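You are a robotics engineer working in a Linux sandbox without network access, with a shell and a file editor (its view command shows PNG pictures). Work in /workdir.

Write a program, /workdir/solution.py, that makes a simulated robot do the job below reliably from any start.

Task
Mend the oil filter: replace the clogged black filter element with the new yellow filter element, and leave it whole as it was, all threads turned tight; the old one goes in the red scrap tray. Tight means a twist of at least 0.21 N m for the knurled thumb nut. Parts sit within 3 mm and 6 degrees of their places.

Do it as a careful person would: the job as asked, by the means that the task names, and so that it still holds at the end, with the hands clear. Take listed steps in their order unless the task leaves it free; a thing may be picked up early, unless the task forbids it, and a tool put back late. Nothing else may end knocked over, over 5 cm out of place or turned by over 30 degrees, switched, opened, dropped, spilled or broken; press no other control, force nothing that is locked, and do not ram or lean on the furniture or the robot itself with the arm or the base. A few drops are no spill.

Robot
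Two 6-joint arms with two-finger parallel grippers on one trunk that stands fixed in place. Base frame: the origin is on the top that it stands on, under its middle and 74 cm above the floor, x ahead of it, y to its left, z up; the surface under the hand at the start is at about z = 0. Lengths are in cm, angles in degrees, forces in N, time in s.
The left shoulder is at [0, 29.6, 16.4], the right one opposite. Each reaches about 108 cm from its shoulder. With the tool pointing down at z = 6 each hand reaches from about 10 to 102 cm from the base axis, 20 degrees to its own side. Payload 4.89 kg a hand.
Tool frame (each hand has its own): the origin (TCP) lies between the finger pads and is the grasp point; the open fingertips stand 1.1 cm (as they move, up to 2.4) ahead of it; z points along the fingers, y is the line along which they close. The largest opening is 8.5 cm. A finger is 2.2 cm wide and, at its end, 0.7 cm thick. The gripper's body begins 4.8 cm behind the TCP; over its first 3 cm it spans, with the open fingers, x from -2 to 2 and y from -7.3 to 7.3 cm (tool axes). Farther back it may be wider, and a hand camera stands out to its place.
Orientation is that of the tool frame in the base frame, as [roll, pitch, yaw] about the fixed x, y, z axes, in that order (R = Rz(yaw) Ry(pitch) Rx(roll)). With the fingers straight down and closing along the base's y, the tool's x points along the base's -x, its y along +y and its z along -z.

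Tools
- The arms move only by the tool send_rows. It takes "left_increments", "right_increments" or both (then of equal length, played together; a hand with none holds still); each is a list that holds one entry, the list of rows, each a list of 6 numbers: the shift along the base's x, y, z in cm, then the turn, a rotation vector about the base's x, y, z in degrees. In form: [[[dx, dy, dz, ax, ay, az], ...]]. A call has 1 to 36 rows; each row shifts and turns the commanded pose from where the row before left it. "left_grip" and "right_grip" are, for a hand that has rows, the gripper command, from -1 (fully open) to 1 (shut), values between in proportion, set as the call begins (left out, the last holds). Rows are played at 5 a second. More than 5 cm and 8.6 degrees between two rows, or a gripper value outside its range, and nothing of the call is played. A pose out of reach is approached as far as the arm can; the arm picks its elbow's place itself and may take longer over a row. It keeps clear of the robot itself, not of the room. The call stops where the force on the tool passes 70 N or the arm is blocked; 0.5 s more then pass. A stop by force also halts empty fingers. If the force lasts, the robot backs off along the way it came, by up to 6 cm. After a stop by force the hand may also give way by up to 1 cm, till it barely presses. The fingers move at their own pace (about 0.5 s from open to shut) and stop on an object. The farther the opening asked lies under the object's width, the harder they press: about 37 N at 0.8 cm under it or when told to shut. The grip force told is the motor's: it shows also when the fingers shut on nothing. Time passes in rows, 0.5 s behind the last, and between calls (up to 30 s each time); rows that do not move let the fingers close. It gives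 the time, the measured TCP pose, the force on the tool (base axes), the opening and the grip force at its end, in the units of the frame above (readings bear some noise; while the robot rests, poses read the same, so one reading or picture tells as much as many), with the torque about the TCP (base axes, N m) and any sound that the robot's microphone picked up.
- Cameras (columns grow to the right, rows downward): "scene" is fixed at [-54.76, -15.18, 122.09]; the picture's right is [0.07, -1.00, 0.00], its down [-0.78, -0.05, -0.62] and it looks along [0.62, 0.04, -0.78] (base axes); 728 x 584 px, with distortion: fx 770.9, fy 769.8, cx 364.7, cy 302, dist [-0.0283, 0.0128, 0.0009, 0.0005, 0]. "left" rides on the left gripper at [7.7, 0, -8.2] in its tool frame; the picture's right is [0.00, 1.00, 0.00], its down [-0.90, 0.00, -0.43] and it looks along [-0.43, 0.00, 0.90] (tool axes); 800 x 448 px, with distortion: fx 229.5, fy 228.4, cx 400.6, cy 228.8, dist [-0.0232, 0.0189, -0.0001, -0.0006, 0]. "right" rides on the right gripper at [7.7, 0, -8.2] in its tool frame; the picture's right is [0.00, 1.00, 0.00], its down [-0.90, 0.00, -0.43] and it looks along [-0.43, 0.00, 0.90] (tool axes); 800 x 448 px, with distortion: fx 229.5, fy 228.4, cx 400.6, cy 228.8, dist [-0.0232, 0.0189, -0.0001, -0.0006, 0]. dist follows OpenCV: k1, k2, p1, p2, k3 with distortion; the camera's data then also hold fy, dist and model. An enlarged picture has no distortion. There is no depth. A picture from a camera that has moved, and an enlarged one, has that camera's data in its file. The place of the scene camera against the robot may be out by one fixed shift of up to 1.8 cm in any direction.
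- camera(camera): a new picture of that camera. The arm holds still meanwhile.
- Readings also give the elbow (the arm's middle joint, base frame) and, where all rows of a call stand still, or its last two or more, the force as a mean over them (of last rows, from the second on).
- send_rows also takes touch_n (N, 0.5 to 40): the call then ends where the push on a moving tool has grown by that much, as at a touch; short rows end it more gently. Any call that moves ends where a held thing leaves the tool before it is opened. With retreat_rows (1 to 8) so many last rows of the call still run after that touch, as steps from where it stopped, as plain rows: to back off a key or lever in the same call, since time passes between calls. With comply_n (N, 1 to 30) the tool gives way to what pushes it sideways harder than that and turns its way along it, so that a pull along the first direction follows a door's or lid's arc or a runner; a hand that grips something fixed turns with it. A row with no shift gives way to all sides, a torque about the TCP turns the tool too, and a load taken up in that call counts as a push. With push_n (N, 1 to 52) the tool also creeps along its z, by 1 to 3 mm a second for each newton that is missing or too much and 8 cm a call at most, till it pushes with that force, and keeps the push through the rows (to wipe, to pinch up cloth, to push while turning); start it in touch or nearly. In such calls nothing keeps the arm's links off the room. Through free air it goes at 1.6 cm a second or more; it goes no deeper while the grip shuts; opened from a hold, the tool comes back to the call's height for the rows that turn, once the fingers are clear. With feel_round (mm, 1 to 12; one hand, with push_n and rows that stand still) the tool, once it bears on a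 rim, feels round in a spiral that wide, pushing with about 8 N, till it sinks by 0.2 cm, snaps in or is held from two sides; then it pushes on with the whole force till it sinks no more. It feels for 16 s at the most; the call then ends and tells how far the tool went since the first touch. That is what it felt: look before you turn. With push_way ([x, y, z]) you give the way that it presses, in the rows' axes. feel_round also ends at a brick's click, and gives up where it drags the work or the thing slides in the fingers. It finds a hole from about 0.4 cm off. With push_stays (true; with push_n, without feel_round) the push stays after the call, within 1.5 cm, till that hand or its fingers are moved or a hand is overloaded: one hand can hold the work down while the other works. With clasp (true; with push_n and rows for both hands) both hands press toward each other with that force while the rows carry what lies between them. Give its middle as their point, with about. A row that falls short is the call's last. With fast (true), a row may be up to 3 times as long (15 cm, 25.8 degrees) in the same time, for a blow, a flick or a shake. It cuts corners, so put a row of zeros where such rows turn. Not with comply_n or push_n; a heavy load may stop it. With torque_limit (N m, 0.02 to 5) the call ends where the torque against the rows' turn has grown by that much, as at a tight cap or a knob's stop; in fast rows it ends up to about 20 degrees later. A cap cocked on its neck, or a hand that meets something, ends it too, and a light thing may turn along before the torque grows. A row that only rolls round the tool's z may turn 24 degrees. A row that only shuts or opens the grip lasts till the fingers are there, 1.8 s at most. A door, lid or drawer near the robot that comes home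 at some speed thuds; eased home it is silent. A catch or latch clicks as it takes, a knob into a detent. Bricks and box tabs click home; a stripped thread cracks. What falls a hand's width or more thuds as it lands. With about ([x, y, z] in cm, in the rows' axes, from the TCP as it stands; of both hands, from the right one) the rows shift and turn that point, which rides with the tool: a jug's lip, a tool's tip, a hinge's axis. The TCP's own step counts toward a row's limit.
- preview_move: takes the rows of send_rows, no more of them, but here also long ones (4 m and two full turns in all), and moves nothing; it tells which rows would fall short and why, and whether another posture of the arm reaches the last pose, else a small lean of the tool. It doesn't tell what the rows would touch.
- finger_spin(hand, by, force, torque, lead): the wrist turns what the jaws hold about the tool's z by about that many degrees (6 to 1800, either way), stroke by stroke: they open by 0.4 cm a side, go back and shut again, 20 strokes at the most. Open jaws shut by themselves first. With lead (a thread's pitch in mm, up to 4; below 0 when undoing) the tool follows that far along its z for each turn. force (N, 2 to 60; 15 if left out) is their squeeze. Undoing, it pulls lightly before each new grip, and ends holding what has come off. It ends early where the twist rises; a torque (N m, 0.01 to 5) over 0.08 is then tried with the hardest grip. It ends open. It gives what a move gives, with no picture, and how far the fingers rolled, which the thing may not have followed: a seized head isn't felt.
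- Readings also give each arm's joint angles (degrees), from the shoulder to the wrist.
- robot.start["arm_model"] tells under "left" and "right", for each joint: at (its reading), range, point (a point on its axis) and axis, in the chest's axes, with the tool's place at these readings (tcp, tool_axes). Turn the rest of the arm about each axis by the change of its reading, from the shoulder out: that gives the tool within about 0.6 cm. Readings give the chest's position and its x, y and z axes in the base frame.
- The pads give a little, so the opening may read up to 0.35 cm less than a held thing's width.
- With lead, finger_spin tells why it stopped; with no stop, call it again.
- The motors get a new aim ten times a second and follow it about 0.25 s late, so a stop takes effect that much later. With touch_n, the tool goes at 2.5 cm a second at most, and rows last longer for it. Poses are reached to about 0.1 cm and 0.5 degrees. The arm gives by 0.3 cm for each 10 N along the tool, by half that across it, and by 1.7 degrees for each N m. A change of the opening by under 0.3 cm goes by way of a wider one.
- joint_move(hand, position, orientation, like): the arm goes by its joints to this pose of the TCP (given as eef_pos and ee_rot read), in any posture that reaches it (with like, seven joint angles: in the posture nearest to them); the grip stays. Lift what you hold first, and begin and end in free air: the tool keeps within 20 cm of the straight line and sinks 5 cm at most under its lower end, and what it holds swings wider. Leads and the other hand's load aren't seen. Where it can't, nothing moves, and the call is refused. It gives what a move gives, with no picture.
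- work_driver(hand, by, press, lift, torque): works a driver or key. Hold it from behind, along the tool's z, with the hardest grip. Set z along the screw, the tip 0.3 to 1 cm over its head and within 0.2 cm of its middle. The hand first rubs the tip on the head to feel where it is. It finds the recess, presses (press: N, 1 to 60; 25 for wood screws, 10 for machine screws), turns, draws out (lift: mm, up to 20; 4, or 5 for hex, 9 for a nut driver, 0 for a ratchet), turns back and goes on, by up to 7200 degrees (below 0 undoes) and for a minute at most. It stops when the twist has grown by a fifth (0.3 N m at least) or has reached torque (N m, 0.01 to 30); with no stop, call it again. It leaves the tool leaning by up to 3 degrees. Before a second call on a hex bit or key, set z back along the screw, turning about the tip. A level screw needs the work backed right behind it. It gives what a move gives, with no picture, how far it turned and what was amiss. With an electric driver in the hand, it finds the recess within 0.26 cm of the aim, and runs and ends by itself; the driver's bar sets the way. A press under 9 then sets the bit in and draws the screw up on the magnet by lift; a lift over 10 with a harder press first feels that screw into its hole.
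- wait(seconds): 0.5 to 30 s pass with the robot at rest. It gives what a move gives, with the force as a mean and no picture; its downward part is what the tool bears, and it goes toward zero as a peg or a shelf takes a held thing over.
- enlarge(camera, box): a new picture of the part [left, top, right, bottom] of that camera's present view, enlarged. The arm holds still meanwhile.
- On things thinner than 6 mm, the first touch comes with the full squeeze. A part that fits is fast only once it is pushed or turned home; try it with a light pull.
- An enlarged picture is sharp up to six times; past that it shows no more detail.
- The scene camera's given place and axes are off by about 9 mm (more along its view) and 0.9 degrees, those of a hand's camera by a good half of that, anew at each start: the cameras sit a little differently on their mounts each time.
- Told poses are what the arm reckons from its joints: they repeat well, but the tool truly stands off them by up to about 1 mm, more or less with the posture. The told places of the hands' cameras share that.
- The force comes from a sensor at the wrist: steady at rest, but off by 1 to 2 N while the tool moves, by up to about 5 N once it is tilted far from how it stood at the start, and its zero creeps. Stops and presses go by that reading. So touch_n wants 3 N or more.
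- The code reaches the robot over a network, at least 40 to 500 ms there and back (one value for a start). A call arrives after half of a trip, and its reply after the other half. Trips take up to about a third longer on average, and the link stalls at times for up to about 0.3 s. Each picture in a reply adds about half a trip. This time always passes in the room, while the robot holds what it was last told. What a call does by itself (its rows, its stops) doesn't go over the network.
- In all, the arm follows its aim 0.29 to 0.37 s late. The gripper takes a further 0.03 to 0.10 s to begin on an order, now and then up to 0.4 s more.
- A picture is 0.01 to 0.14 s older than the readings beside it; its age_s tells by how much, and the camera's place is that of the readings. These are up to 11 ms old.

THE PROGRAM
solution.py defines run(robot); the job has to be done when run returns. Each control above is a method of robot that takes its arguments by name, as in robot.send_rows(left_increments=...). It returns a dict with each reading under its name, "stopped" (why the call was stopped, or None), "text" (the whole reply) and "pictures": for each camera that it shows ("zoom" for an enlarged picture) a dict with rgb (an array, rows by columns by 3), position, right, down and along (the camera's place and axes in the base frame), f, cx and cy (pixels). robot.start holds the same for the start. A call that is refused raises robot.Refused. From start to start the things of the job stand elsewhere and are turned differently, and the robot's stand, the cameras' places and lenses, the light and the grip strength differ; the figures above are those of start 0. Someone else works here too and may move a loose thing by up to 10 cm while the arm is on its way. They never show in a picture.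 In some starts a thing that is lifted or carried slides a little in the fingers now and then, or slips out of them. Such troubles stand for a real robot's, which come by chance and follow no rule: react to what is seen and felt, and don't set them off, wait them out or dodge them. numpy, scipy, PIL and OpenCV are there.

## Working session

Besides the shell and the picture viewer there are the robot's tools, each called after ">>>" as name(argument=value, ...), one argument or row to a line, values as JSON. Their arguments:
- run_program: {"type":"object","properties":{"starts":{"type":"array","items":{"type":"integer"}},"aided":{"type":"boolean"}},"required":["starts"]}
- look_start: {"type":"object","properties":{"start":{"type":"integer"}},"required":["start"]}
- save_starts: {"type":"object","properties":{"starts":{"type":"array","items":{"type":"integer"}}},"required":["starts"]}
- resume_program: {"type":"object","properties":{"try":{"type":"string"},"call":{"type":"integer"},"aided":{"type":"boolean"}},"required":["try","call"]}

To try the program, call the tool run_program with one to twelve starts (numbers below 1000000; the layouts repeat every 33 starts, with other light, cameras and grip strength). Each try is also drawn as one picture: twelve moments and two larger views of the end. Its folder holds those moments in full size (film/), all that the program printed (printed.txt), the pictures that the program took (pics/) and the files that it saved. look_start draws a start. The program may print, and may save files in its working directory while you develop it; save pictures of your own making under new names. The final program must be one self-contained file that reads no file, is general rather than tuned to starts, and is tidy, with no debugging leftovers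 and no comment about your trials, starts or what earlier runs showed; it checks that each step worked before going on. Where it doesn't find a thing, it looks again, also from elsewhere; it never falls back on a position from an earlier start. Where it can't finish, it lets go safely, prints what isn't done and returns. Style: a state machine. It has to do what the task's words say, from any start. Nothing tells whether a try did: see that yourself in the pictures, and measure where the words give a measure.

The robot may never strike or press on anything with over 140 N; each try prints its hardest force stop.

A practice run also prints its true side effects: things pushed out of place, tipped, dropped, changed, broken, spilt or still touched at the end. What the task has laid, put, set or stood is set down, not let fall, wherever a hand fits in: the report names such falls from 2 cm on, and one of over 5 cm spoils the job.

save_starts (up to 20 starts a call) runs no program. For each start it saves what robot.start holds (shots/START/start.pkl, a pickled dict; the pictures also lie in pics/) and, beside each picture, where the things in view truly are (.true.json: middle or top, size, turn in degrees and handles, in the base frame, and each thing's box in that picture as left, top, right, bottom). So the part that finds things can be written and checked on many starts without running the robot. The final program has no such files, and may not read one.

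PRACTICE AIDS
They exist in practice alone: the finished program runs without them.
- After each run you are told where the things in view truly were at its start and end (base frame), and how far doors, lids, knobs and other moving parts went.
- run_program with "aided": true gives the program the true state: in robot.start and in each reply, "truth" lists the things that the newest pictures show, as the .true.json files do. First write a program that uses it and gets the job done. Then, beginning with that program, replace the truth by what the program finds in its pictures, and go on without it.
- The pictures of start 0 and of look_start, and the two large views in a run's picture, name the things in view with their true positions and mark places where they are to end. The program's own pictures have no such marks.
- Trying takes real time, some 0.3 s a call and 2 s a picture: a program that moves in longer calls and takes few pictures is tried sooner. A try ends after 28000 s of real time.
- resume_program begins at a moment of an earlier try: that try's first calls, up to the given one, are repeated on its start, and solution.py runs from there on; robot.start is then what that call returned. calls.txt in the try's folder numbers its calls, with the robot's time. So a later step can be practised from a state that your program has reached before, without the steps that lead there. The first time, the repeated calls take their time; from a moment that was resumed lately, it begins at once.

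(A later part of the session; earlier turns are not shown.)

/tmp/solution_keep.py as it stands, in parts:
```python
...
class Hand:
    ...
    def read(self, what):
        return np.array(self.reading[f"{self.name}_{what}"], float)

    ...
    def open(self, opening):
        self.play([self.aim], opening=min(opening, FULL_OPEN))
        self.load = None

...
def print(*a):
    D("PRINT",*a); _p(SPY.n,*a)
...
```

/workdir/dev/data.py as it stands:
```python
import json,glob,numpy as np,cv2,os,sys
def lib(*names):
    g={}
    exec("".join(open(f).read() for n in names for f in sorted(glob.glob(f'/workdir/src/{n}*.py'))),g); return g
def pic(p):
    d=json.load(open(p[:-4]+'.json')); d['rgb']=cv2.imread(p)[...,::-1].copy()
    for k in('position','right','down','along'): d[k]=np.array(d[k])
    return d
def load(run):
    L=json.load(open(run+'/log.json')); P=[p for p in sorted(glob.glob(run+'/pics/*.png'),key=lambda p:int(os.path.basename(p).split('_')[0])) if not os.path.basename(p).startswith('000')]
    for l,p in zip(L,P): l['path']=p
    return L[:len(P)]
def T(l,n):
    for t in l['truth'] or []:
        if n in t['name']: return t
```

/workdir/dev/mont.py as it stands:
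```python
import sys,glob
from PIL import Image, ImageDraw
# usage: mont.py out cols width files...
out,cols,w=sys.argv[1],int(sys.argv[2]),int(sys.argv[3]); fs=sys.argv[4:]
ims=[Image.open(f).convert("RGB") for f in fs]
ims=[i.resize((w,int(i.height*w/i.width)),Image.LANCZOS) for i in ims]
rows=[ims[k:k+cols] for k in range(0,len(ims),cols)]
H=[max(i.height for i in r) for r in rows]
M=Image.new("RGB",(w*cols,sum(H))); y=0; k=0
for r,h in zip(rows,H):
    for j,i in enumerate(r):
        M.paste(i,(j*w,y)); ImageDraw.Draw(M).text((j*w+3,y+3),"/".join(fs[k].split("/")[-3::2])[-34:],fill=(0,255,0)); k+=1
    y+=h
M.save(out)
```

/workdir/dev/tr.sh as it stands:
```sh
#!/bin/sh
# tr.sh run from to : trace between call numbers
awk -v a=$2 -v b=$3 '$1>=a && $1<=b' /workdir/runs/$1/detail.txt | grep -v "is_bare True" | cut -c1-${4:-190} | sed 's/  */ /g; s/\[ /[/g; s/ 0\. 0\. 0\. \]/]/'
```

```bash
cd /workdir
dev/tr.sh 028_start216 193 232 170; echo ...; dev/tr.sh 028_start216 336 420 170
```

```text
193 352.7 TEST DROP ['housing', 'remove_housing'] [26.04 -17.16 19.8 -105. 0. 0. ]
194 353.9 ! heard: thud [24.1, -22.02, 19.78] [-0.3, -0.5, -0.8] 6.96
195 355.4 PRINT Trouble: test drop.
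195 355.4 recover
197 358.2 remove_housing
197 358.2 find right housing
199 358.2 examine right housing True [2.78 -18.18 2.9 169.72 90. 0. ] sup 0.89 lik 0.96 ERR [-1.62 0.52 0. ] 90 [1.7s]
201 362.0 examine right housing True [2.76 -18.13 2.9 169.78 90. 0. ] sup 0.91 lik 0.93 ERR [-1.64 0.57 0. ] 90 
202 363.8 bring_in_reach housing
202 363.8 pick_up right housing [[1.84 -17.97 3.15 -10.22 -32. 0. ]]
203 367.4 hover right housing [1.84 -17.97 3.15 -10.22 -32. 0. ] clr 5.3 -45 
206 373.0 examine right housing True [2.71 -18.38 2.9 169.93 90. 0. ] sup 0.65 lik 0.96 ERR [-1.69 0.32 0. ] 90 
209 378.4 examine right housing True [2.67 -18.43 2.9 169.4 90. 0. ] sup 0.54 lik 0.96 ERR [-1.73 0.27 0. ] 90 
213 384.1 measure_grasp right True [0.7 -0.01 -0.77 -58.1 ] [2.73 -18.52 20.17] sup 0.52 lik 0.9 ERR [-1.67 0.28 -0.03] 90 
213 384.1 set_aside right
213 384.1 free_spot right (array([38., -22.]), '.') 
214 388.1 hover right [38.25 -22.13 4.9 -30. 58.1 0. ] clr 5.3 -45 
215 388.1 measure_grasp right True [1.28 -0.02 -1.47 -58.1 ] [37.78 -21.94 18.77] sup 0.5 lik 0.75 ERR [-0.32 0.16 0.87] 180 
219 395.8 ! stopped in row 9 (right hand): touch [38.57, -22.29, 6.59] [-1.4, -0.6, 0.4] 5.76
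220 395.8 measure_grasp right True [1.23 -0.03 -1.46 -58.1 ] [38.05 -22.02 4.77] sup 0.51 lik 0.74 ERR [-0.25 0.08 0.87] 180 
220 395.8 lower right 0.87 [-1.4 -0.6 0.4] sup 0 lik 0 
223 399.3 examine right housing True [37.99 -22.09 3.9 -30. 0. 0. ] sup 0.66 lik 0.97 ERR [-0.31 0.01 0. ] 180 
223 399.3 scrap_old_element
223 399.3 lift_off old element
224 402.4 hover right [30.95 -5.01 9. -30. 0. 0. ] clr 3.5 -45 
226 403.7 examine right old element True [30.81 -4.97 7.11] sup 1.0 lik 0.72 ERR [-0.19 0.03 0.01] 0 
231 417.9 measure_grasp right True [-0.13 -0.03 -1.98 -0.1 ] [30.8 -5.02 17.81] sup 0.98 lik 0.41 ERR [-0.1 -0.02 -0.09] 0 
231 417.9 put_in_tray right
232 420.1 TEST DROP ['old element', 'put_in_tray'] [32.04 0.23 19.8 -30. 0.02 0. ]
...
336 575.3 ! the right tool went since the first touch: [-0.19, 0.01, 0.03] | stopped in row 5 (right hand): it sank and bears again, or is held from two sides [30.
337 576.5 ! stopped in row 2 (right hand): touch [30.76, -5.05, 8.98] [0.7, -0.1, -0.7] 4.32
338 576.5 measure_grasp right True [0.03 0.06 -1.89 0.2 ] [30.81 -4.98 7.09] sup 0.87 lik 0.85 ERR [-0.09 0.02 -0.01] 0 
338 576.5 lower right -0.01 [0.7 -0.1 -0.7] sup 0 lik 0 
341 580.0 examine right new element True [30.7 -5.03 7.3] sup 0.97 lik 0.92 ERR [-0.2 -0.03 0.2 ] 0 
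341 580.0 fit_housing
341 580.0 slide_on housing
341 580.0 bring_in_reach housing
341 580.0 pick_up right housing .
342 583.4 hover right housing [37.99 -22.09 4.8 15. 0. 0. ] clr 5.6 -45 
345 588.4 examine right housing False [37.99 -22.09 3.9 -30. 0. 0. ] sup 0.5 lik 0.91 ERR [-0.31 0.01 0. ] 180 
345 588.4 PRINT Trouble: the housing is not where it was.
345 588.4 recover
347 593.9 fit_housing
347 593.9 find right housing
349 593.9 examine right housing True [38.24 -22.09 5.42 3.88 0.29 0. ] sup 0.55 lik 0.91 ERR [-0.06 0.01 1.52] 180 [1.7s]
351 598.6 examine right housing True [38.2 -22.05 5.49 3.88 -0.02 0. ] sup 0.55 lik 0.96 ERR [-0.1 0.05 1.59] 180 
352 600.5 slide_on housing
352 600.5 bring_in_reach housing
352 600.5 pick_up right housing .
353 601.6 hover right housing [38.2 -22.05 6.39 15. 0. 0. ] clr 5.6 -45 
356 605.8 examine right housing True [38.25 -22.1 5.42 3.88 -0.04 0. ] sup 0.52 lik 0.91 ERR [-0.05 -0. 1.52] 180 
359 611.4 examine right housing True [38.43 -22.09 5.2 3.88 2.68 0. ] sup 0.59 lik 0.9 ERR [0.13 0.01 1.3 ] 180 
364 618.0 measure_grasp right True [-0.24 0.04 -1.14 -2.5 ] [38.23 -22.07 18.69] sup 0.62 lik 0.82 ERR [-0.17 0.03 1.29] 180 
365 620.7 hover right [31.25 -4.98 9.23 15. 2.5 0. ] clr 4.1 -45 
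366 620.7 measure_grasp right True [-0.33 0.06 -1.02 -2.5 ] [30.88 -4.99 18.79] sup 0.56 lik 0.86 ERR [-0.12 0.01 1.39] 177 
368 622.1 measure_grasp right True [-0.29 0.07 -1.08 -2.5 ] [30.99 -4.99 17.78] sup 0.57 lik 0.88 ERR [-0.11 0.01 1.38] 177 
370 626.0 ! stopped in row 9 (right hand): touch [31.35, -5.0, 16.42] [-0.6, -0.4, 0.8] 5.76
371 626.0 measure_grasp right True [-0.27 0.09 -1.07 -2.5 ] [31.02 -4.99 15.36] sup 0.54 lik 0.88 ERR [-0.08 0.01 1.36] 178 
371 626.0 lower right 7.26 [-0.6 -0.4 0.8] sup 0 lik 0 
372 643.8 ! the right tool went since the first touch: [-0.26, 0.08, -0.1] [31.07, -4.92, 16.32] [-2.1, 4.8, 8.4] 5.72
373 644.9 ! stopped in row 2 (right hand): touch [31.08, -4.92, 16.3] [0.1, 2.6, -1.4] 5.72
374 644.9 measure_grasp right True [-0.5 0.06 -0.88 -6.91] [30.57 -5.02 15.43] sup 0.53 lik 0.87 ERR [-0.43 -0.02 1.53] 179 
374 644.9 lower right 7.33 [0.1 2.6 -1.4] sup 0 lik 0 
375 662.7 ! the right tool went since the first touch: [-0.16, 0.05, 0.0] [30.96, -4.9, 16.29] [-1.2, 2.5, 8.7] 5.68
376 663.8 ! stopped in row 2 (right hand): touch [30.98, -4.9, 16.28] [0.8, 3.9, -0.8] 5.68
377 663.8 measure_grasp right True [-0.31 0.1 -0.96 -6.91] [30.62 -4.92 15.33] sup 0.56 lik 0.88 ERR [-0.28 0.08 1.43] 178 
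377 663.8 lower right 7.23 [0.8 3.9 -0.8] sup 0 lik 0 
378 681.7 ! the right tool went since the first touch: [0.13, 0.31, -0.05] [31.1, -4.58, 16.24] [1.5, -0.4, 6.1] 5.68
379 682.8 ! stopped in row 2 (right hand): touch [31.05, -4.61, 16.24] [0.2, 0.7, 0.2] 5.68
380 682.8 measure_grasp right True [-0.28 0.06 -0.96 -6.89] [30.71 -4.71 15.3 ] sup 0.56 lik 0.86 ERR [-0.19 0.09 1.3 ] 176 
380 682.8 lower right 7.2 [0.2 0.7 0.2] sup 0 lik 0 
381 690.5 ! the right tool went since the first touch: [0.31, 0.02, -0.03] | stopped in row 5 (right hand): it sank and bears again, or is held from two sides [31.
381 690.5 PRINT Trouble: the housing does not go down over the stud.
381 690.5 recover
383 694.3 fit_housing
383 694.3 slide_on housing
384 695.4 hover right [31.35 -4.97 9.02 15. 6.89 0. ] clr 3.9 -45 
385 695.4 measure_grasp right True [-0.4 0.1 -0.77 -6.89] [30.85 -4.97 19.83] sup 0.53 lik 0.88 ERR [-0.15 0.03 1.53] 177 
390 700.0 measure_grasp right True [-0.52 0.02 0.02 -6.89] [30.94 -5.02 18.61] sup 0.53 lik 0.86 ERR [-0.16 -0.02 1.51] 176 
393 703.7 PRINT Trouble: the right arm stopped: fell short.
393 703.7 recover
395 706.9 fit_housing
395 706.9 slide_on housing
396 708.0 hover right [31.45 -4.9 8.02 15. 6.89 0. ] clr 3.0 -45 
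397 708.0 measure_grasp right True [-0.44 0.07 -0.01 -6.89] [30.92 -5. 20.21] sup 0.54 lik 0.86 ERR [-0.08 0. 1.41] 178 
402 712.6 measure_grasp right True [-0.52 0.01 0.38 -6.89] [30.95 -5.06 18.21] sup 0.57 lik 0.85 ERR [-0.15 0.04 1.61] 178 
404 715.5 ! stopped in row 3 (right hand): touch [31.43, -4.92, 17.1] [-1.3, -0.5, 0.8] 5.68
405 715.5 measure_grasp right True [-0.54 0.06 0.38 -6.89] [30.94 -4.98 17.54] sup 0.55 lik 0.85 ERR [-0.16 0.02 1.64] 178 
405 715.5 lower right 9.44 [-1.3 -0.5 0.8] sup 0 lik 0 
406 723.2 ! the right tool went since the first touch: [-0.06, -0.04, -2.04] | stopped in row 5 (right hand): it sank and bears again, or is held from two sides [3
407 724.3 ! stopped in row 2 (right hand): touch [31.34, -4.94, 15.08] [-1.1, -0.6, 0.8] 5.68
408 724.3 measure_grasp right True [-0.51 0.05 0.4 -6.89] [30.88 -5.01 15.53] sup 0.55 lik 0.85 ERR [-0.12 -0.01 1.63] 179 
408 724.3 lower right 7.43 [-1.1 -0.6 0.8] sup 0 lik 0 
409 731.6 ! the right tool went since the first touch: [-0.02, 0.13, 0.0] | stopped in row 5 (right hand): it sank and bears again, or is held from two sides [31.3
410 732.7 ! stopped in row 2 (right hand): touch [31.33, -4.79, 15.07] [-0.6, -1.1, 0.4] 5.68
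411 732.7 measure_grasp right True [-0.54 0.03 0.39 -6.89] [30.85 -4.87 15.52] sup 0.55 lik 0.85 ERR [-0.15 0.03 1.62] 179 
411 732.7 lower right 7.42 [-0.6 -1.1 0.4] sup 0 lik 0 
412 750.6 ! the right tool went since the first touch: [-0.12, -0.05, -0.01] [31.22, -4.85, 15.06] [3.1, -5.5, 5.7] 5.68
413 751.7 ! stopped in row 2 (right hand): touch [31.22, -4.85, 15.06] [1.9, -2.3, 0.6] 5.68
414 751.7 measure_grasp right True [-0.54 0.03 0.37 -6.89] [30.72 -4.93 15.47] sup 0.56 lik 0.86 ERR [-0.18 -0.03 1.57] 179 
414 751.7 lower right 7.37 [1.9 -2.3 0.6] sup 0 lik 0 
415 761.8 ! the right tool went since the first touch: [-0.06, -0.18, 0.03] | stopped in row 5 (right hand): it sank and bears again, or is held from two sides [31
415 761.8 PRINT Trouble: the housing does not go down over the stud.
415 761.8 recover
417 765.7 fit_housing
417 765.7 slide_on housing
419 767.9 hover right [31.44 -4.92 7.67 15. 6.89 0. ] clr 2.7 -45 
420 767.9 measure_grasp right True [-0.47 0.08 0.4 -6.89] [30.95 -4.96 20.62] sup 0.59 lik 0.84 ERR [-0.15 0.04 1.62] 179 
```

```bash
cd /workdir; dev/tr.sh 028_start225 272 306 170; python3 - <<'E'
import sys; sys.path.insert(0,'dev')
from data import *
for r in (216,218,220,222,224,225):
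    L=load(f'runs/028_start{r}')
    for n in ('yellow','black'):
        last=None; out=[]
        for l in L:
            t=T(l,n)
            if t and (last is None or abs(t['tilt']-last['tilt'])>20 or np.linalg.norm(np.subtract(t['centre'],last['centre']))>4): out.append((os.path.basename(l['path'])[:3],t['centre'],t['tilt'])); last=t
        print(r,n,' '.join(f"{a}:{b[0]:.0f},{b[1]:.0f},{b[2]:.0f}/{c}" for a,b,c in out))
E
```

```text
273 456.7 measure_grasp right True [0.03 0.08 -2.04 -0.1 ] [15.9 -10.07 17.75] sup 0.95 lik 0.57 ERR [-0.1 -0.07 -0.05] 0 
273 456.7 put_in_tray right
274 458.3 TEST DROP ['old element', 'put_in_tray'] [16.67 -7.18 19.8 146.67 0.01 0. ]
275 459.7 ! heard: thud [18.73, 1.41, 19.76] [0.7, -0.1, -0.1] 5.61
276 461.0 PRINT Trouble: test drop.
276 461.0 recover
278 463.3 scrap_old_element
278 463.3 find right old element
280 463.3 examine right old element False [18.73 1.33 17.75 136.6 0. -0.1 ] sup 0.59 lik 0.66 ERR [1.93 8.13 9.85] 0 
281 463.3 examine right old element True [-35.33 -25.87 2.2 103.78 90. 0. ] sup 0.78 lik 0.4 ERR [-52.13 -19.07 -5.7 ] 0 [1.6s]
283 468.2 examine right old element True [-34.49 -24.97 2.2 105.59 90. 0. ] sup 0.81 lik 0.85 ERR [-51.29 -18.17 -5.7 ] 0 
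286 476.0 hover right [18.73 1.33 32. -43.33 0. 0. ] clr 10.8 -45 
288 476.0 examine right old element False [-34.49 -24.97 2.2 105.59 90. 0. ] sup 0.66 lik 0.51 ERR [-51.29 -18.17 -5.7 ] 0 
289 476.0 examine right old element False [-34.49 -24.97 2.2 105.59 90. 0. ] sup 0.58 lik 0.57 ERR [-51.29 -18.17 -5.7 ] 0 
290 481.6 hover right [18.73 1.33 32. -103.33 0. 0. ] clr 10.8 -45 
292 481.6 examine right old element True [16.73 -6.39 9.34] sup 0.85 lik 0.67 ERR [-0.07 0.41 1.44] 0 
293 481.6 examine right old element False [-34.49 -24.97 2.2 105.59 90. 0. ] sup 0.6 lik 0.58 ERR [-51.29 -18.17 -5.7 ] 0 
294 489.9 hover right [18.73 1.33 32. 46.67 0. 0. ] clr 10.8 -45 
296 489.9 examine right old element True [15.35 -9.01 9.96] sup 0.8 lik 0.71 ERR [-1.45 -2.21 2.06] 0 
297 489.9 examine right old element False [-34.49 -24.97 2.2 105.59 90. 0. ] sup 0.48 lik 0.7 ERR [-51.29 -18.17 -5.7 ] 0 [1.5s]
298 495.3 hover right [22. -6. 40. 0. 0. 0.] clr 10.8 -45 
300 495.3 examine right old element True [15.54 -9.66 10.38] sup 0.76 lik 0.6 ERR [-1.26 -2.86 2.48] 0 
300 495.3 lift_off old element
301 498.6 hover right [15.98 -10.03 12.28] clr 6.8 -45 
303 499.4 examine right old element True [13.96 -10.1 8.04] sup 0.76 lik 0.16 ERR [-2.84 -3.3 0.14] 0 
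303 499.4 PRINT Trouble: the old element does not show on the filter.
303 499.4 recover
304 501.6 scrap_old_element
304 501.6 find right old element
306 501.6 examine right old element True [14.59 -10.13 7.87 0. -12.25 0. ] sup 0.86 lik 0.19 ERR [-2.21 -3.33 -0.03] 0 
216 yellow 006:26,-31,3/0 107:26,-32,18/0 109:14,-10,18/0 115:14,-10,3/0 322:14,-10,18/0 329:23,-7,3/0 346:23,-7,18/0 348:14,-10,18/0 353:14,-10,3/0 368:14,-10,18/0 370:31,-5,18/0 381:31,-5,8/0
216 black 229:31,-5,7/0 272:31,-5,18/0 278:34,8,3/180 297:34,8,18/180 299:36,19,18/180 303:36,19,7/180
218 yellow 006:3,-22,3/0 096:-0,-16,3/0 318:-0,-16,18/0 324:8,-11,3/0 341:8,-11,18/1 345:7,-8,2/90 363:7,-8,19/90 365:26,16,19/92 370:26,16,2/92 389:26,16,19/90 393:25,-14,3/180 413:25,-14,18/180 416:26,16,18/180 421:26,16,3/180 436:26,16,18/180 438:16,-10,18/180 448:16,-10,7/180
218 black 220:16,-10,7/0 270:16,-10,18/0 276:8,2,3/180 293:8,1,18/180 295:8,21,18/180 300:8,21,6/180
220 yellow 007:34,-6,3/0 108:34,-6,18/0 113:34,-23,3/0 432:37,-25,18/0 438:35,-18,3/0 455:35,-18,16/2 458:26,-10,18/2 460:26,-26,18/2 465:26,-26,3/1 480:26,-26,18/0 482:26,-10,18/0 490:26,-10,7/0
220 black 227:26,-10,7/0 296:26,-10,18/0 302:6,-6,2/90 370:7,-6,20/90 372:12,-4,19/180 377:12,-4,3/178 396:12,-4,18/180 398:23,8,18/180 402:22,8,7/180
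222 yellow 007:4,-25,3/0 110:4,-25,18/0 112:16,6,18/0 118:16,6,3/0 460:17,5,17/0 467:19,4,3/0 485:19,4,18/0 487:16,-10,18/0 493:16,-10,8/0
222 black 232:16,-10,7/0 282:16,-10,18/0 288:14,9,2/90 379:14,8,19/90 382:26,-30,19/90 387:26,-30,2/90 403:26,-30,19/90 405:24,-20,18/5 410:24,-20,3/3 424:24,-20,18/0 427:10,19,18/0 431:10,19,6/0
224 yellow 007:24,-34,3/0 100:25,-28,3/0 142:23,-27,18/0 150:24,-24,3/0 561:22,-26,18/0 568:24,-24,3/0 586:24,-24,16/1 593:24,-26,3/180 615:24,-26,18/180 622:24,-24,3/180 640:24,-24,18/180 643:16,-10,18/180 653:16,-10,7/180
224 black 282:16,-10,7/0 371:16,-10,17/0 377:16,-7,8/0 493:16,-7,18/0 497:14,1,3/0 520:14,1,18/0 522:11,18,18/0 527:11,18,6/0
225 yellow 006:18,-22,3/0 108:18,-22,17/1 111:24,-24,18/1 117:24,-24,3/0
225 black 246:16,-10,7/0 314:16,-10,18/0 321:17,-7,8/0
```

```bash
cd /workdir; rm -f dev/a.png; ls runs/028_start225/pics | awk '$0>="320"' | grep png | head -30 | tr '\n' ' '; echo; ls runs/028_start218/pics | awk '$0>="380"' | grep png | head -40 | tr '\n' ' '; python3 dev/mont.py dev/a.png 4 480 $(ls runs/028_start225/pics/*.png | awk -F/ '$4>="320"' | head -12) $(ls runs/028_start218/pics/*zoom.png | awk -F/ '$4>="345"' | head -12)
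```

```text
321_right.png 322_zoom.png 323_zoom.png 325_zoom.png 329_right.png 330_zoom.png 331_zoom.png 333_right.png 334_zoom.png 335_zoom.png 338_right.png 339_zoom.png 340_zoom.png 342_right.png 343_zoom.png 346_zoom.png 348_right.png 349_zoom.png 352_right.png 353_zoom.png 355_right.png 356_zoom.png 357_zoom.png 360_zoom.png 362_zoom.png 364_right.png 365_zoom.png 366_zoom.png 368_right.png 369_zoom.png 
381_zoom.png 385_zoom.png 389_zoom.png 393_left.png 394_zoom.png 396_zoom.png 405_zoom.png 409_zoom.png 413_zoom.png 416_zoom.png 417_right.png 421_zoom.png 424_zoom.png 428_zoom.png 432_zoom.png 436_zoom.png 438_zoom.png 444_zoom.png 448_zoom.png 451_zoom.png 455_zoom.png 459_zoom.png 463_zoom.png 465_zoom.png 471_zoom.png 477_zoom.png 480_zoom.png 483_zoom.png 487_zoom.png 493_zoom.png 495_zoom.png 496_right.png 499_zoom.png 500_right.png 504_zoom.png 507_zoom.png 512_zoom.png 515_zoom.png 519_zoom.png 521_zoom.png 
```

View /workdir/dev/a.png

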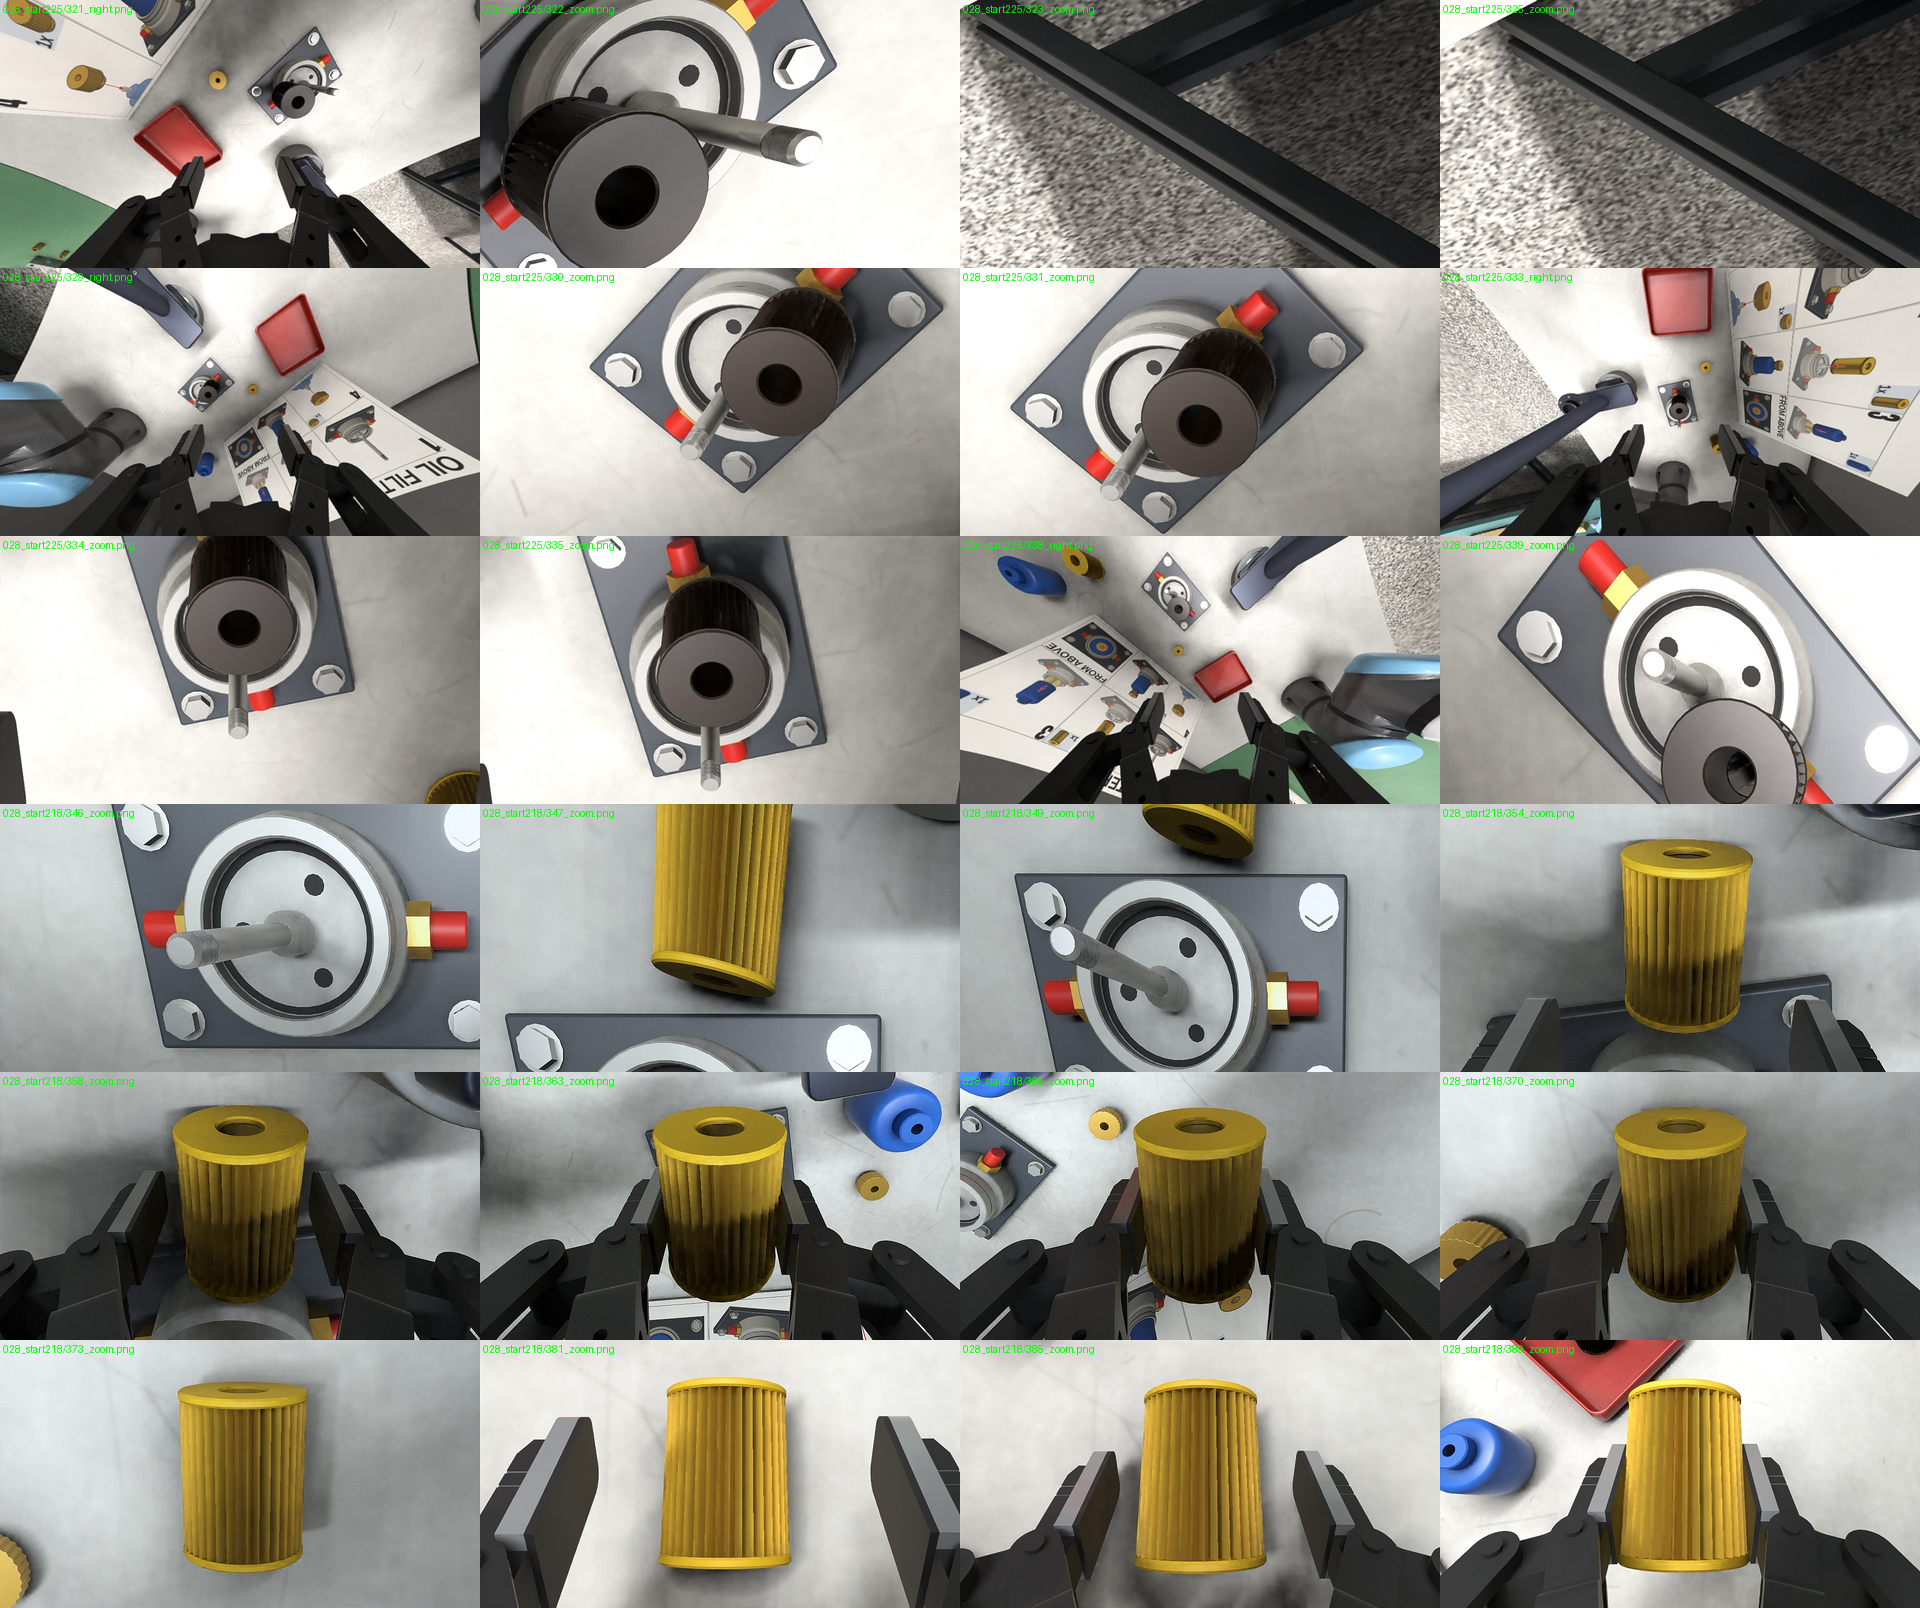

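```bash
cd /workdir; grep -h -B3 "fell short" runs/028_start217/detail.txt runs/028_start225/detail.txt | cut -c1-150 | sed 's/  */ /g'; grep -n -B4 -A3 "stops so far\|70 N\|passed" runs/028_start220/detail.txt | cut -c1-250 | sed 's/  */ /g' | head -30; echo; python3 - <<'E'
import glob,re
for f in sorted(glob.glob('/workdir/runs/02[2-8]_*/detail.txt')):
    L=open(f).read().split('\n')
    for i,l in enumerate(L):
        if 'PRINT' in l and ('left the tool' in l or 'slipped out' in l or 'did not come up' in l):
            prev=[x for x in L[max(0,i-3):i] if '!' in x]
            pos=re.findall(r'\[[-0-9., ]+\]',prev[-1])[0] if prev else ''
            nxt=[x for x in L[i:i+40] if 'examine' in x and 'True' in x]
            st=[x.split()[2] for x in L[max(0,i-8):i] if len(x.split())>2 and x.split()[2] in('set_aside','lift_off','pick_up','put_in_tray','slide_on','free_spot')]
            print(f.split('/')[-2],l.split()[0],st[-1:],pos,re.sub(' +',' ',nxt[0])[18:90] if nxt else '')
E
```

```text
361 753.7 hover right [34. 6. 40. -0. 0. 0.] clr 10.8 -45 
363 760.1 hover right [ 30. -12. 40. 180. 0. 0.] clr 10.8 -45 
365 762.9 hover right [ 24. 8. 40. 180. 0. 0.] clr 10.8 -45 
367 766.6 PRINT Trouble: the right arm stopped: fell short.
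--
474 1003.8 hover right [22. -6. 40. 0. 0. 0.] clr 10.8 -45 
476 1007.1 hover right [ 30. -22. 40. -0. 0. 0.] clr 10.8 -45 
478 1011.0 hover right [34. 6. 40. -0. 0. 0.] clr 10.8 -45 
480 1017.4 PRINT Trouble: the right arm stopped: fell short.
--
559 926.6 hover right [ 15.98 -10.03 32. -90. 0. 0. ] clr 10.8 -45 
561 926.6 examine right old element False [ 15.98 -10.03 9.97 0. 0. 0. ] sup 0.69 lik 0.56 ERR [-0.82 -3.23 2.07] 0 
562 926.6 examine right old element False [ 15.98 -10.03 9.97 0. 0. 0. ] sup 0.58 lik 0.68 ERR [-0.82 -3.23 2.07] 0 [2.4s]
563 935.6 PRINT Trouble: the right arm stopped: fell short.
64-173 284.0 free_spot right (array([ 10., -14.]), '.') 
65-174 286.3 hover right [ 9.91 -13.92 2.41 -105. -0.3 0. ] clr 5.3 -45 
66-175 286.3 measure_grasp right True [ 0.04 0.09 -1.55 0.3 ] [ 9.98 -14.03 18.19] sup 1.0 lik 0.96 ERR [ 0.08 -0.13 -0.01] 0 
67-176 286.3 is_bare True 
68:179 293.4 ! stops so far: 1, the hardest at 70 N | stopped in row 10 (right hand): the force on the tool passed its limit at 70 N (the readings are from after the [9.92, -13.88, 2.38] [-0.2, 0.1, -0.2] 3.09
69-180 293.4 measure_grasp right True [-0.01 0.1 -1.51 0.3 ] [ 10.02 -13.91 0.87] sup 1.0 lik 0.95 ERR [ 0.12 -0.11 -0.03] 0 
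70-180 293.4 lower right 0.02 [-0.2 0.1 -0.2] sup 0 lik 0 
71:181 294.6 ! stops so far: 1, the hardest at 70 N [9.93, -13.86, 2.37] [-0.1, 0.6, 0.0] 5.61
72:182 296.5 ! stops so far: 1, the hardest at 70 N [9.89, -13.91, 19.78] [-0.7, 0.9, 0.2] 5.61
73-183 296.5 examine right thumb nut True [ 10.03 -13.87 0.85 -105. 0. 0. ] sup 1.0 lik 0.95 ERR [ 0.13 -0.07 -0.05] 0 
74-183 296.5 bring_in_reach thumb nut
75-183 296.5 remove_housing
76-183 296.5 lift_off housing
77:184 298.7 ! stops so far: 1, the hardest at 70 N [26.09, -10.03, 19.79] [-0.3, 0.0, 0.2] 5.61
78-184 298.7 hover right [ 26.06 -10.05 9. -105. 0. 0. ] clr 4.0 -45 
79:185 299.8 ! stops so far: 1, the hardest at 70 N [26.1, -10.04, 19.79] [0.1, 0.6, 0.3] 8.19
80-186 299.8 examine right housing True [ 26.17 -10.01 8.09 0. 0. 0. ] sup 0.95 lik 0.93 ERR [ 0.17 -0.01 -0.01] 0 
81:187 301.4 ! stops so far: 1, the hardest at 70 N [26.09, -10.04, 19.79] [0.0, 0.3, 0.0] 8.19
82:188 306.4 ! stops so far: 1, the hardest at 70 N [26.1, -10.05, 9.02] [0.1, 0.5, 1.0] 8.19
83:189 308.2 ! stops so far: 1, the hardest at 70 N [26.09, -10.06, 9.03] [-0.1, -0.2, 0.6] 5.71
84:190 313.1 ! stops so far: 1, the hardest at 70 N [26.03, -10.05, 19.81] [-0.4, 0.1, -1.0] 5.71
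85-191 313.1 measure_grasp right True [ 0.02 0.12 -0.97 -0.3 ] [ 26.14 -10.09 18.84] sup 0.86 lik 0.89 ERR [ 0.14 -0.09 -0.06] 0 
86-191 313.1 set_aside right
87-191 313.1 free_spot right (array([ 32., -36.]), '.') 
88:192 315.0 ! stops so far: 1, the hardest at 70 N [26.74, -12.9, 19.76] [-0.2, 0.4, -1.2] 5.71
89-192 315.0 TEST DROP ['housing', 'remove_housing'] [ 26.71 -12.93 19.8 -105. 0.03 0. ]
90:193 316.3 ! heard: thud | stops so far: 1, the hardest at 70 N [28.63, -21.53, 19.81] [-0.2, 0.4, 0.5] 6.97
91:194 317.8 ! stops so far: 1, the hardest at 70 N [28.63, -21.52, 19.8] [0.0, 0.5, 0.6] 0.0
92-194 317.8 PRINT Trouble: test drop.
93-194 317.8 recover

023_start202 218 ['free_spot'] [17.87, -18.08, 19.75] right housing True [ 14.85 -15.98 3.9 -0.58 0. 0. ] sup 0.97 lik 0.94 ER
024_start205 146 [] [16.03, -9.99, 19.64] right thumb nut True [ 15.97 -10.04 13.61 0. 0. 0. ] sup 1.0 lik 0.96 ER
024_start205 182 ['lift_off'] [16.01, -10.06, 19.1] right housing True [15.98 -9.94 8.95 0. 0. 0. ] sup 0.88 lik 0.91 ERR [0
024_start208 175 ['free_spot'] [17.99, 6.13, 19.83] right thumb nut True [ 10.37 11.29 0.85 0. 180. 0. ] sup 0.99 lik 0.95 E
024_start208 302 ['pick_up']  right housing True [30.93 -5.2 10.89 0. -3.93 8.82] sup 0.87 lik 0.92 ER
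024_start209 188 ['lift_off'] [21.02, -5.08, 15.43] right housing True [21.03 -4.89 8.08 0. 0. 0. ] sup 0.92 lik 0.92 ERR [ 
024_start210 176 [] [6.03, -10.01, 18.73] right thumb nut True [ 6.07 -9.89 13.58 0. 0. 0. ] sup 1.0 lik 0.9 ERR [
028_start218 299 ['free_spot'] [22.04, -3.26, 19.84] right new element True [ 7.6 -8.28 2.2 -9.75 90. 0. ] sup 0.89 lik 0.99 
028_start218 345 ['free_spot'] [28.01, -15.97, 19.81] left new element True [ 24.99 -14.2 2.9 0. 0. 0. ] sup 1.0 lik 0.98 ERR 
028_start220 89 ['free_spot'] [34.08, -26.05, 19.77] left new element True [ 33.83 -23.25 2.9 0. 0. 0. ] sup 1.0 lik 0.99 ERR
028_start220 216 ['free_spot'] [44.82, -39.13, 20.71] right housing True [ 39.61 -41.93 2.9 58.95 90. 0. ] sup 0.87 lik 0.96 E
028_start222 478 ['pick_up'] [25.94, 18.06, 19.48] right thumb nut True [ 20.68 21.18 0.85 0. 180. 0. ] sup 1.0 lik 0.97 ER
028_start222 502 ['pick_up'] [21.9, 21.81, 19.78] right thumb nut True [ 23.61 17.05 0.85 0. 180. 0. ] sup 0.98 lik 0.94 E
028_start222 605 ['pick_up'] [13.92, 7.92, 19.77]  right thumb nut True [ 7.43 -0.24 0.85 0. 0. 0. ] sup 1.0 lik 0.97 ERR 
028_start224 98 ['pick_up'] [24.46, -28.06, 19.67] left new element True [ 22.96 -27.42 2.9 -4.8 0. 0. ] sup 1.0 lik 0.99 E
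028_start224 204 [] [15.94, -10.05, 19.66] right thumb nut True [16.03 -9.95 13.62 0. 0. 0. ] sup 1.0 lik 0.96 ERR 
028_start224 262 ['pick_up'] [30.08, -22.46, 17.89] right housing True [ 28.5 -23.52 2.54 31.35 85.12 0. ] sup 0.91 lik 0.97
028_start224 443 ['free_spot'] [12.81, 1.39, 19.79] right old element True [13.88 1.48 2.9 -4.9 0. 0. ] sup 1.0 lik 0.97 ERR
028_start224 610 ['pick_up'] [42.04, -35.97, 19.62]  right housing True [ 38.64 -32.65 2.9 138.03 90. 0. ] sup 0.98 lik 0.96
028_start225 196 ['lift_off'] [15.99, -10.02, 14.59] right housing True [ 15.93 -10.08 8.11 0. 0. 0. ] sup 0.99 lik 0.9 ERR [
028_start225 233 ['pick_up'] [35.4, -33.26, 18.92] right housing True [ 35.34 -32.46 2.9 157.54 90. 0. ] sup 0.89 lik 0.96 
028_start225 254 ['pick_up'] [34.98, -31.82, 20.22] right housing True [ 35.93 -32.36 3.9 7.1 0. 0. ] sup 0.98 lik 0.9 ERR [
```

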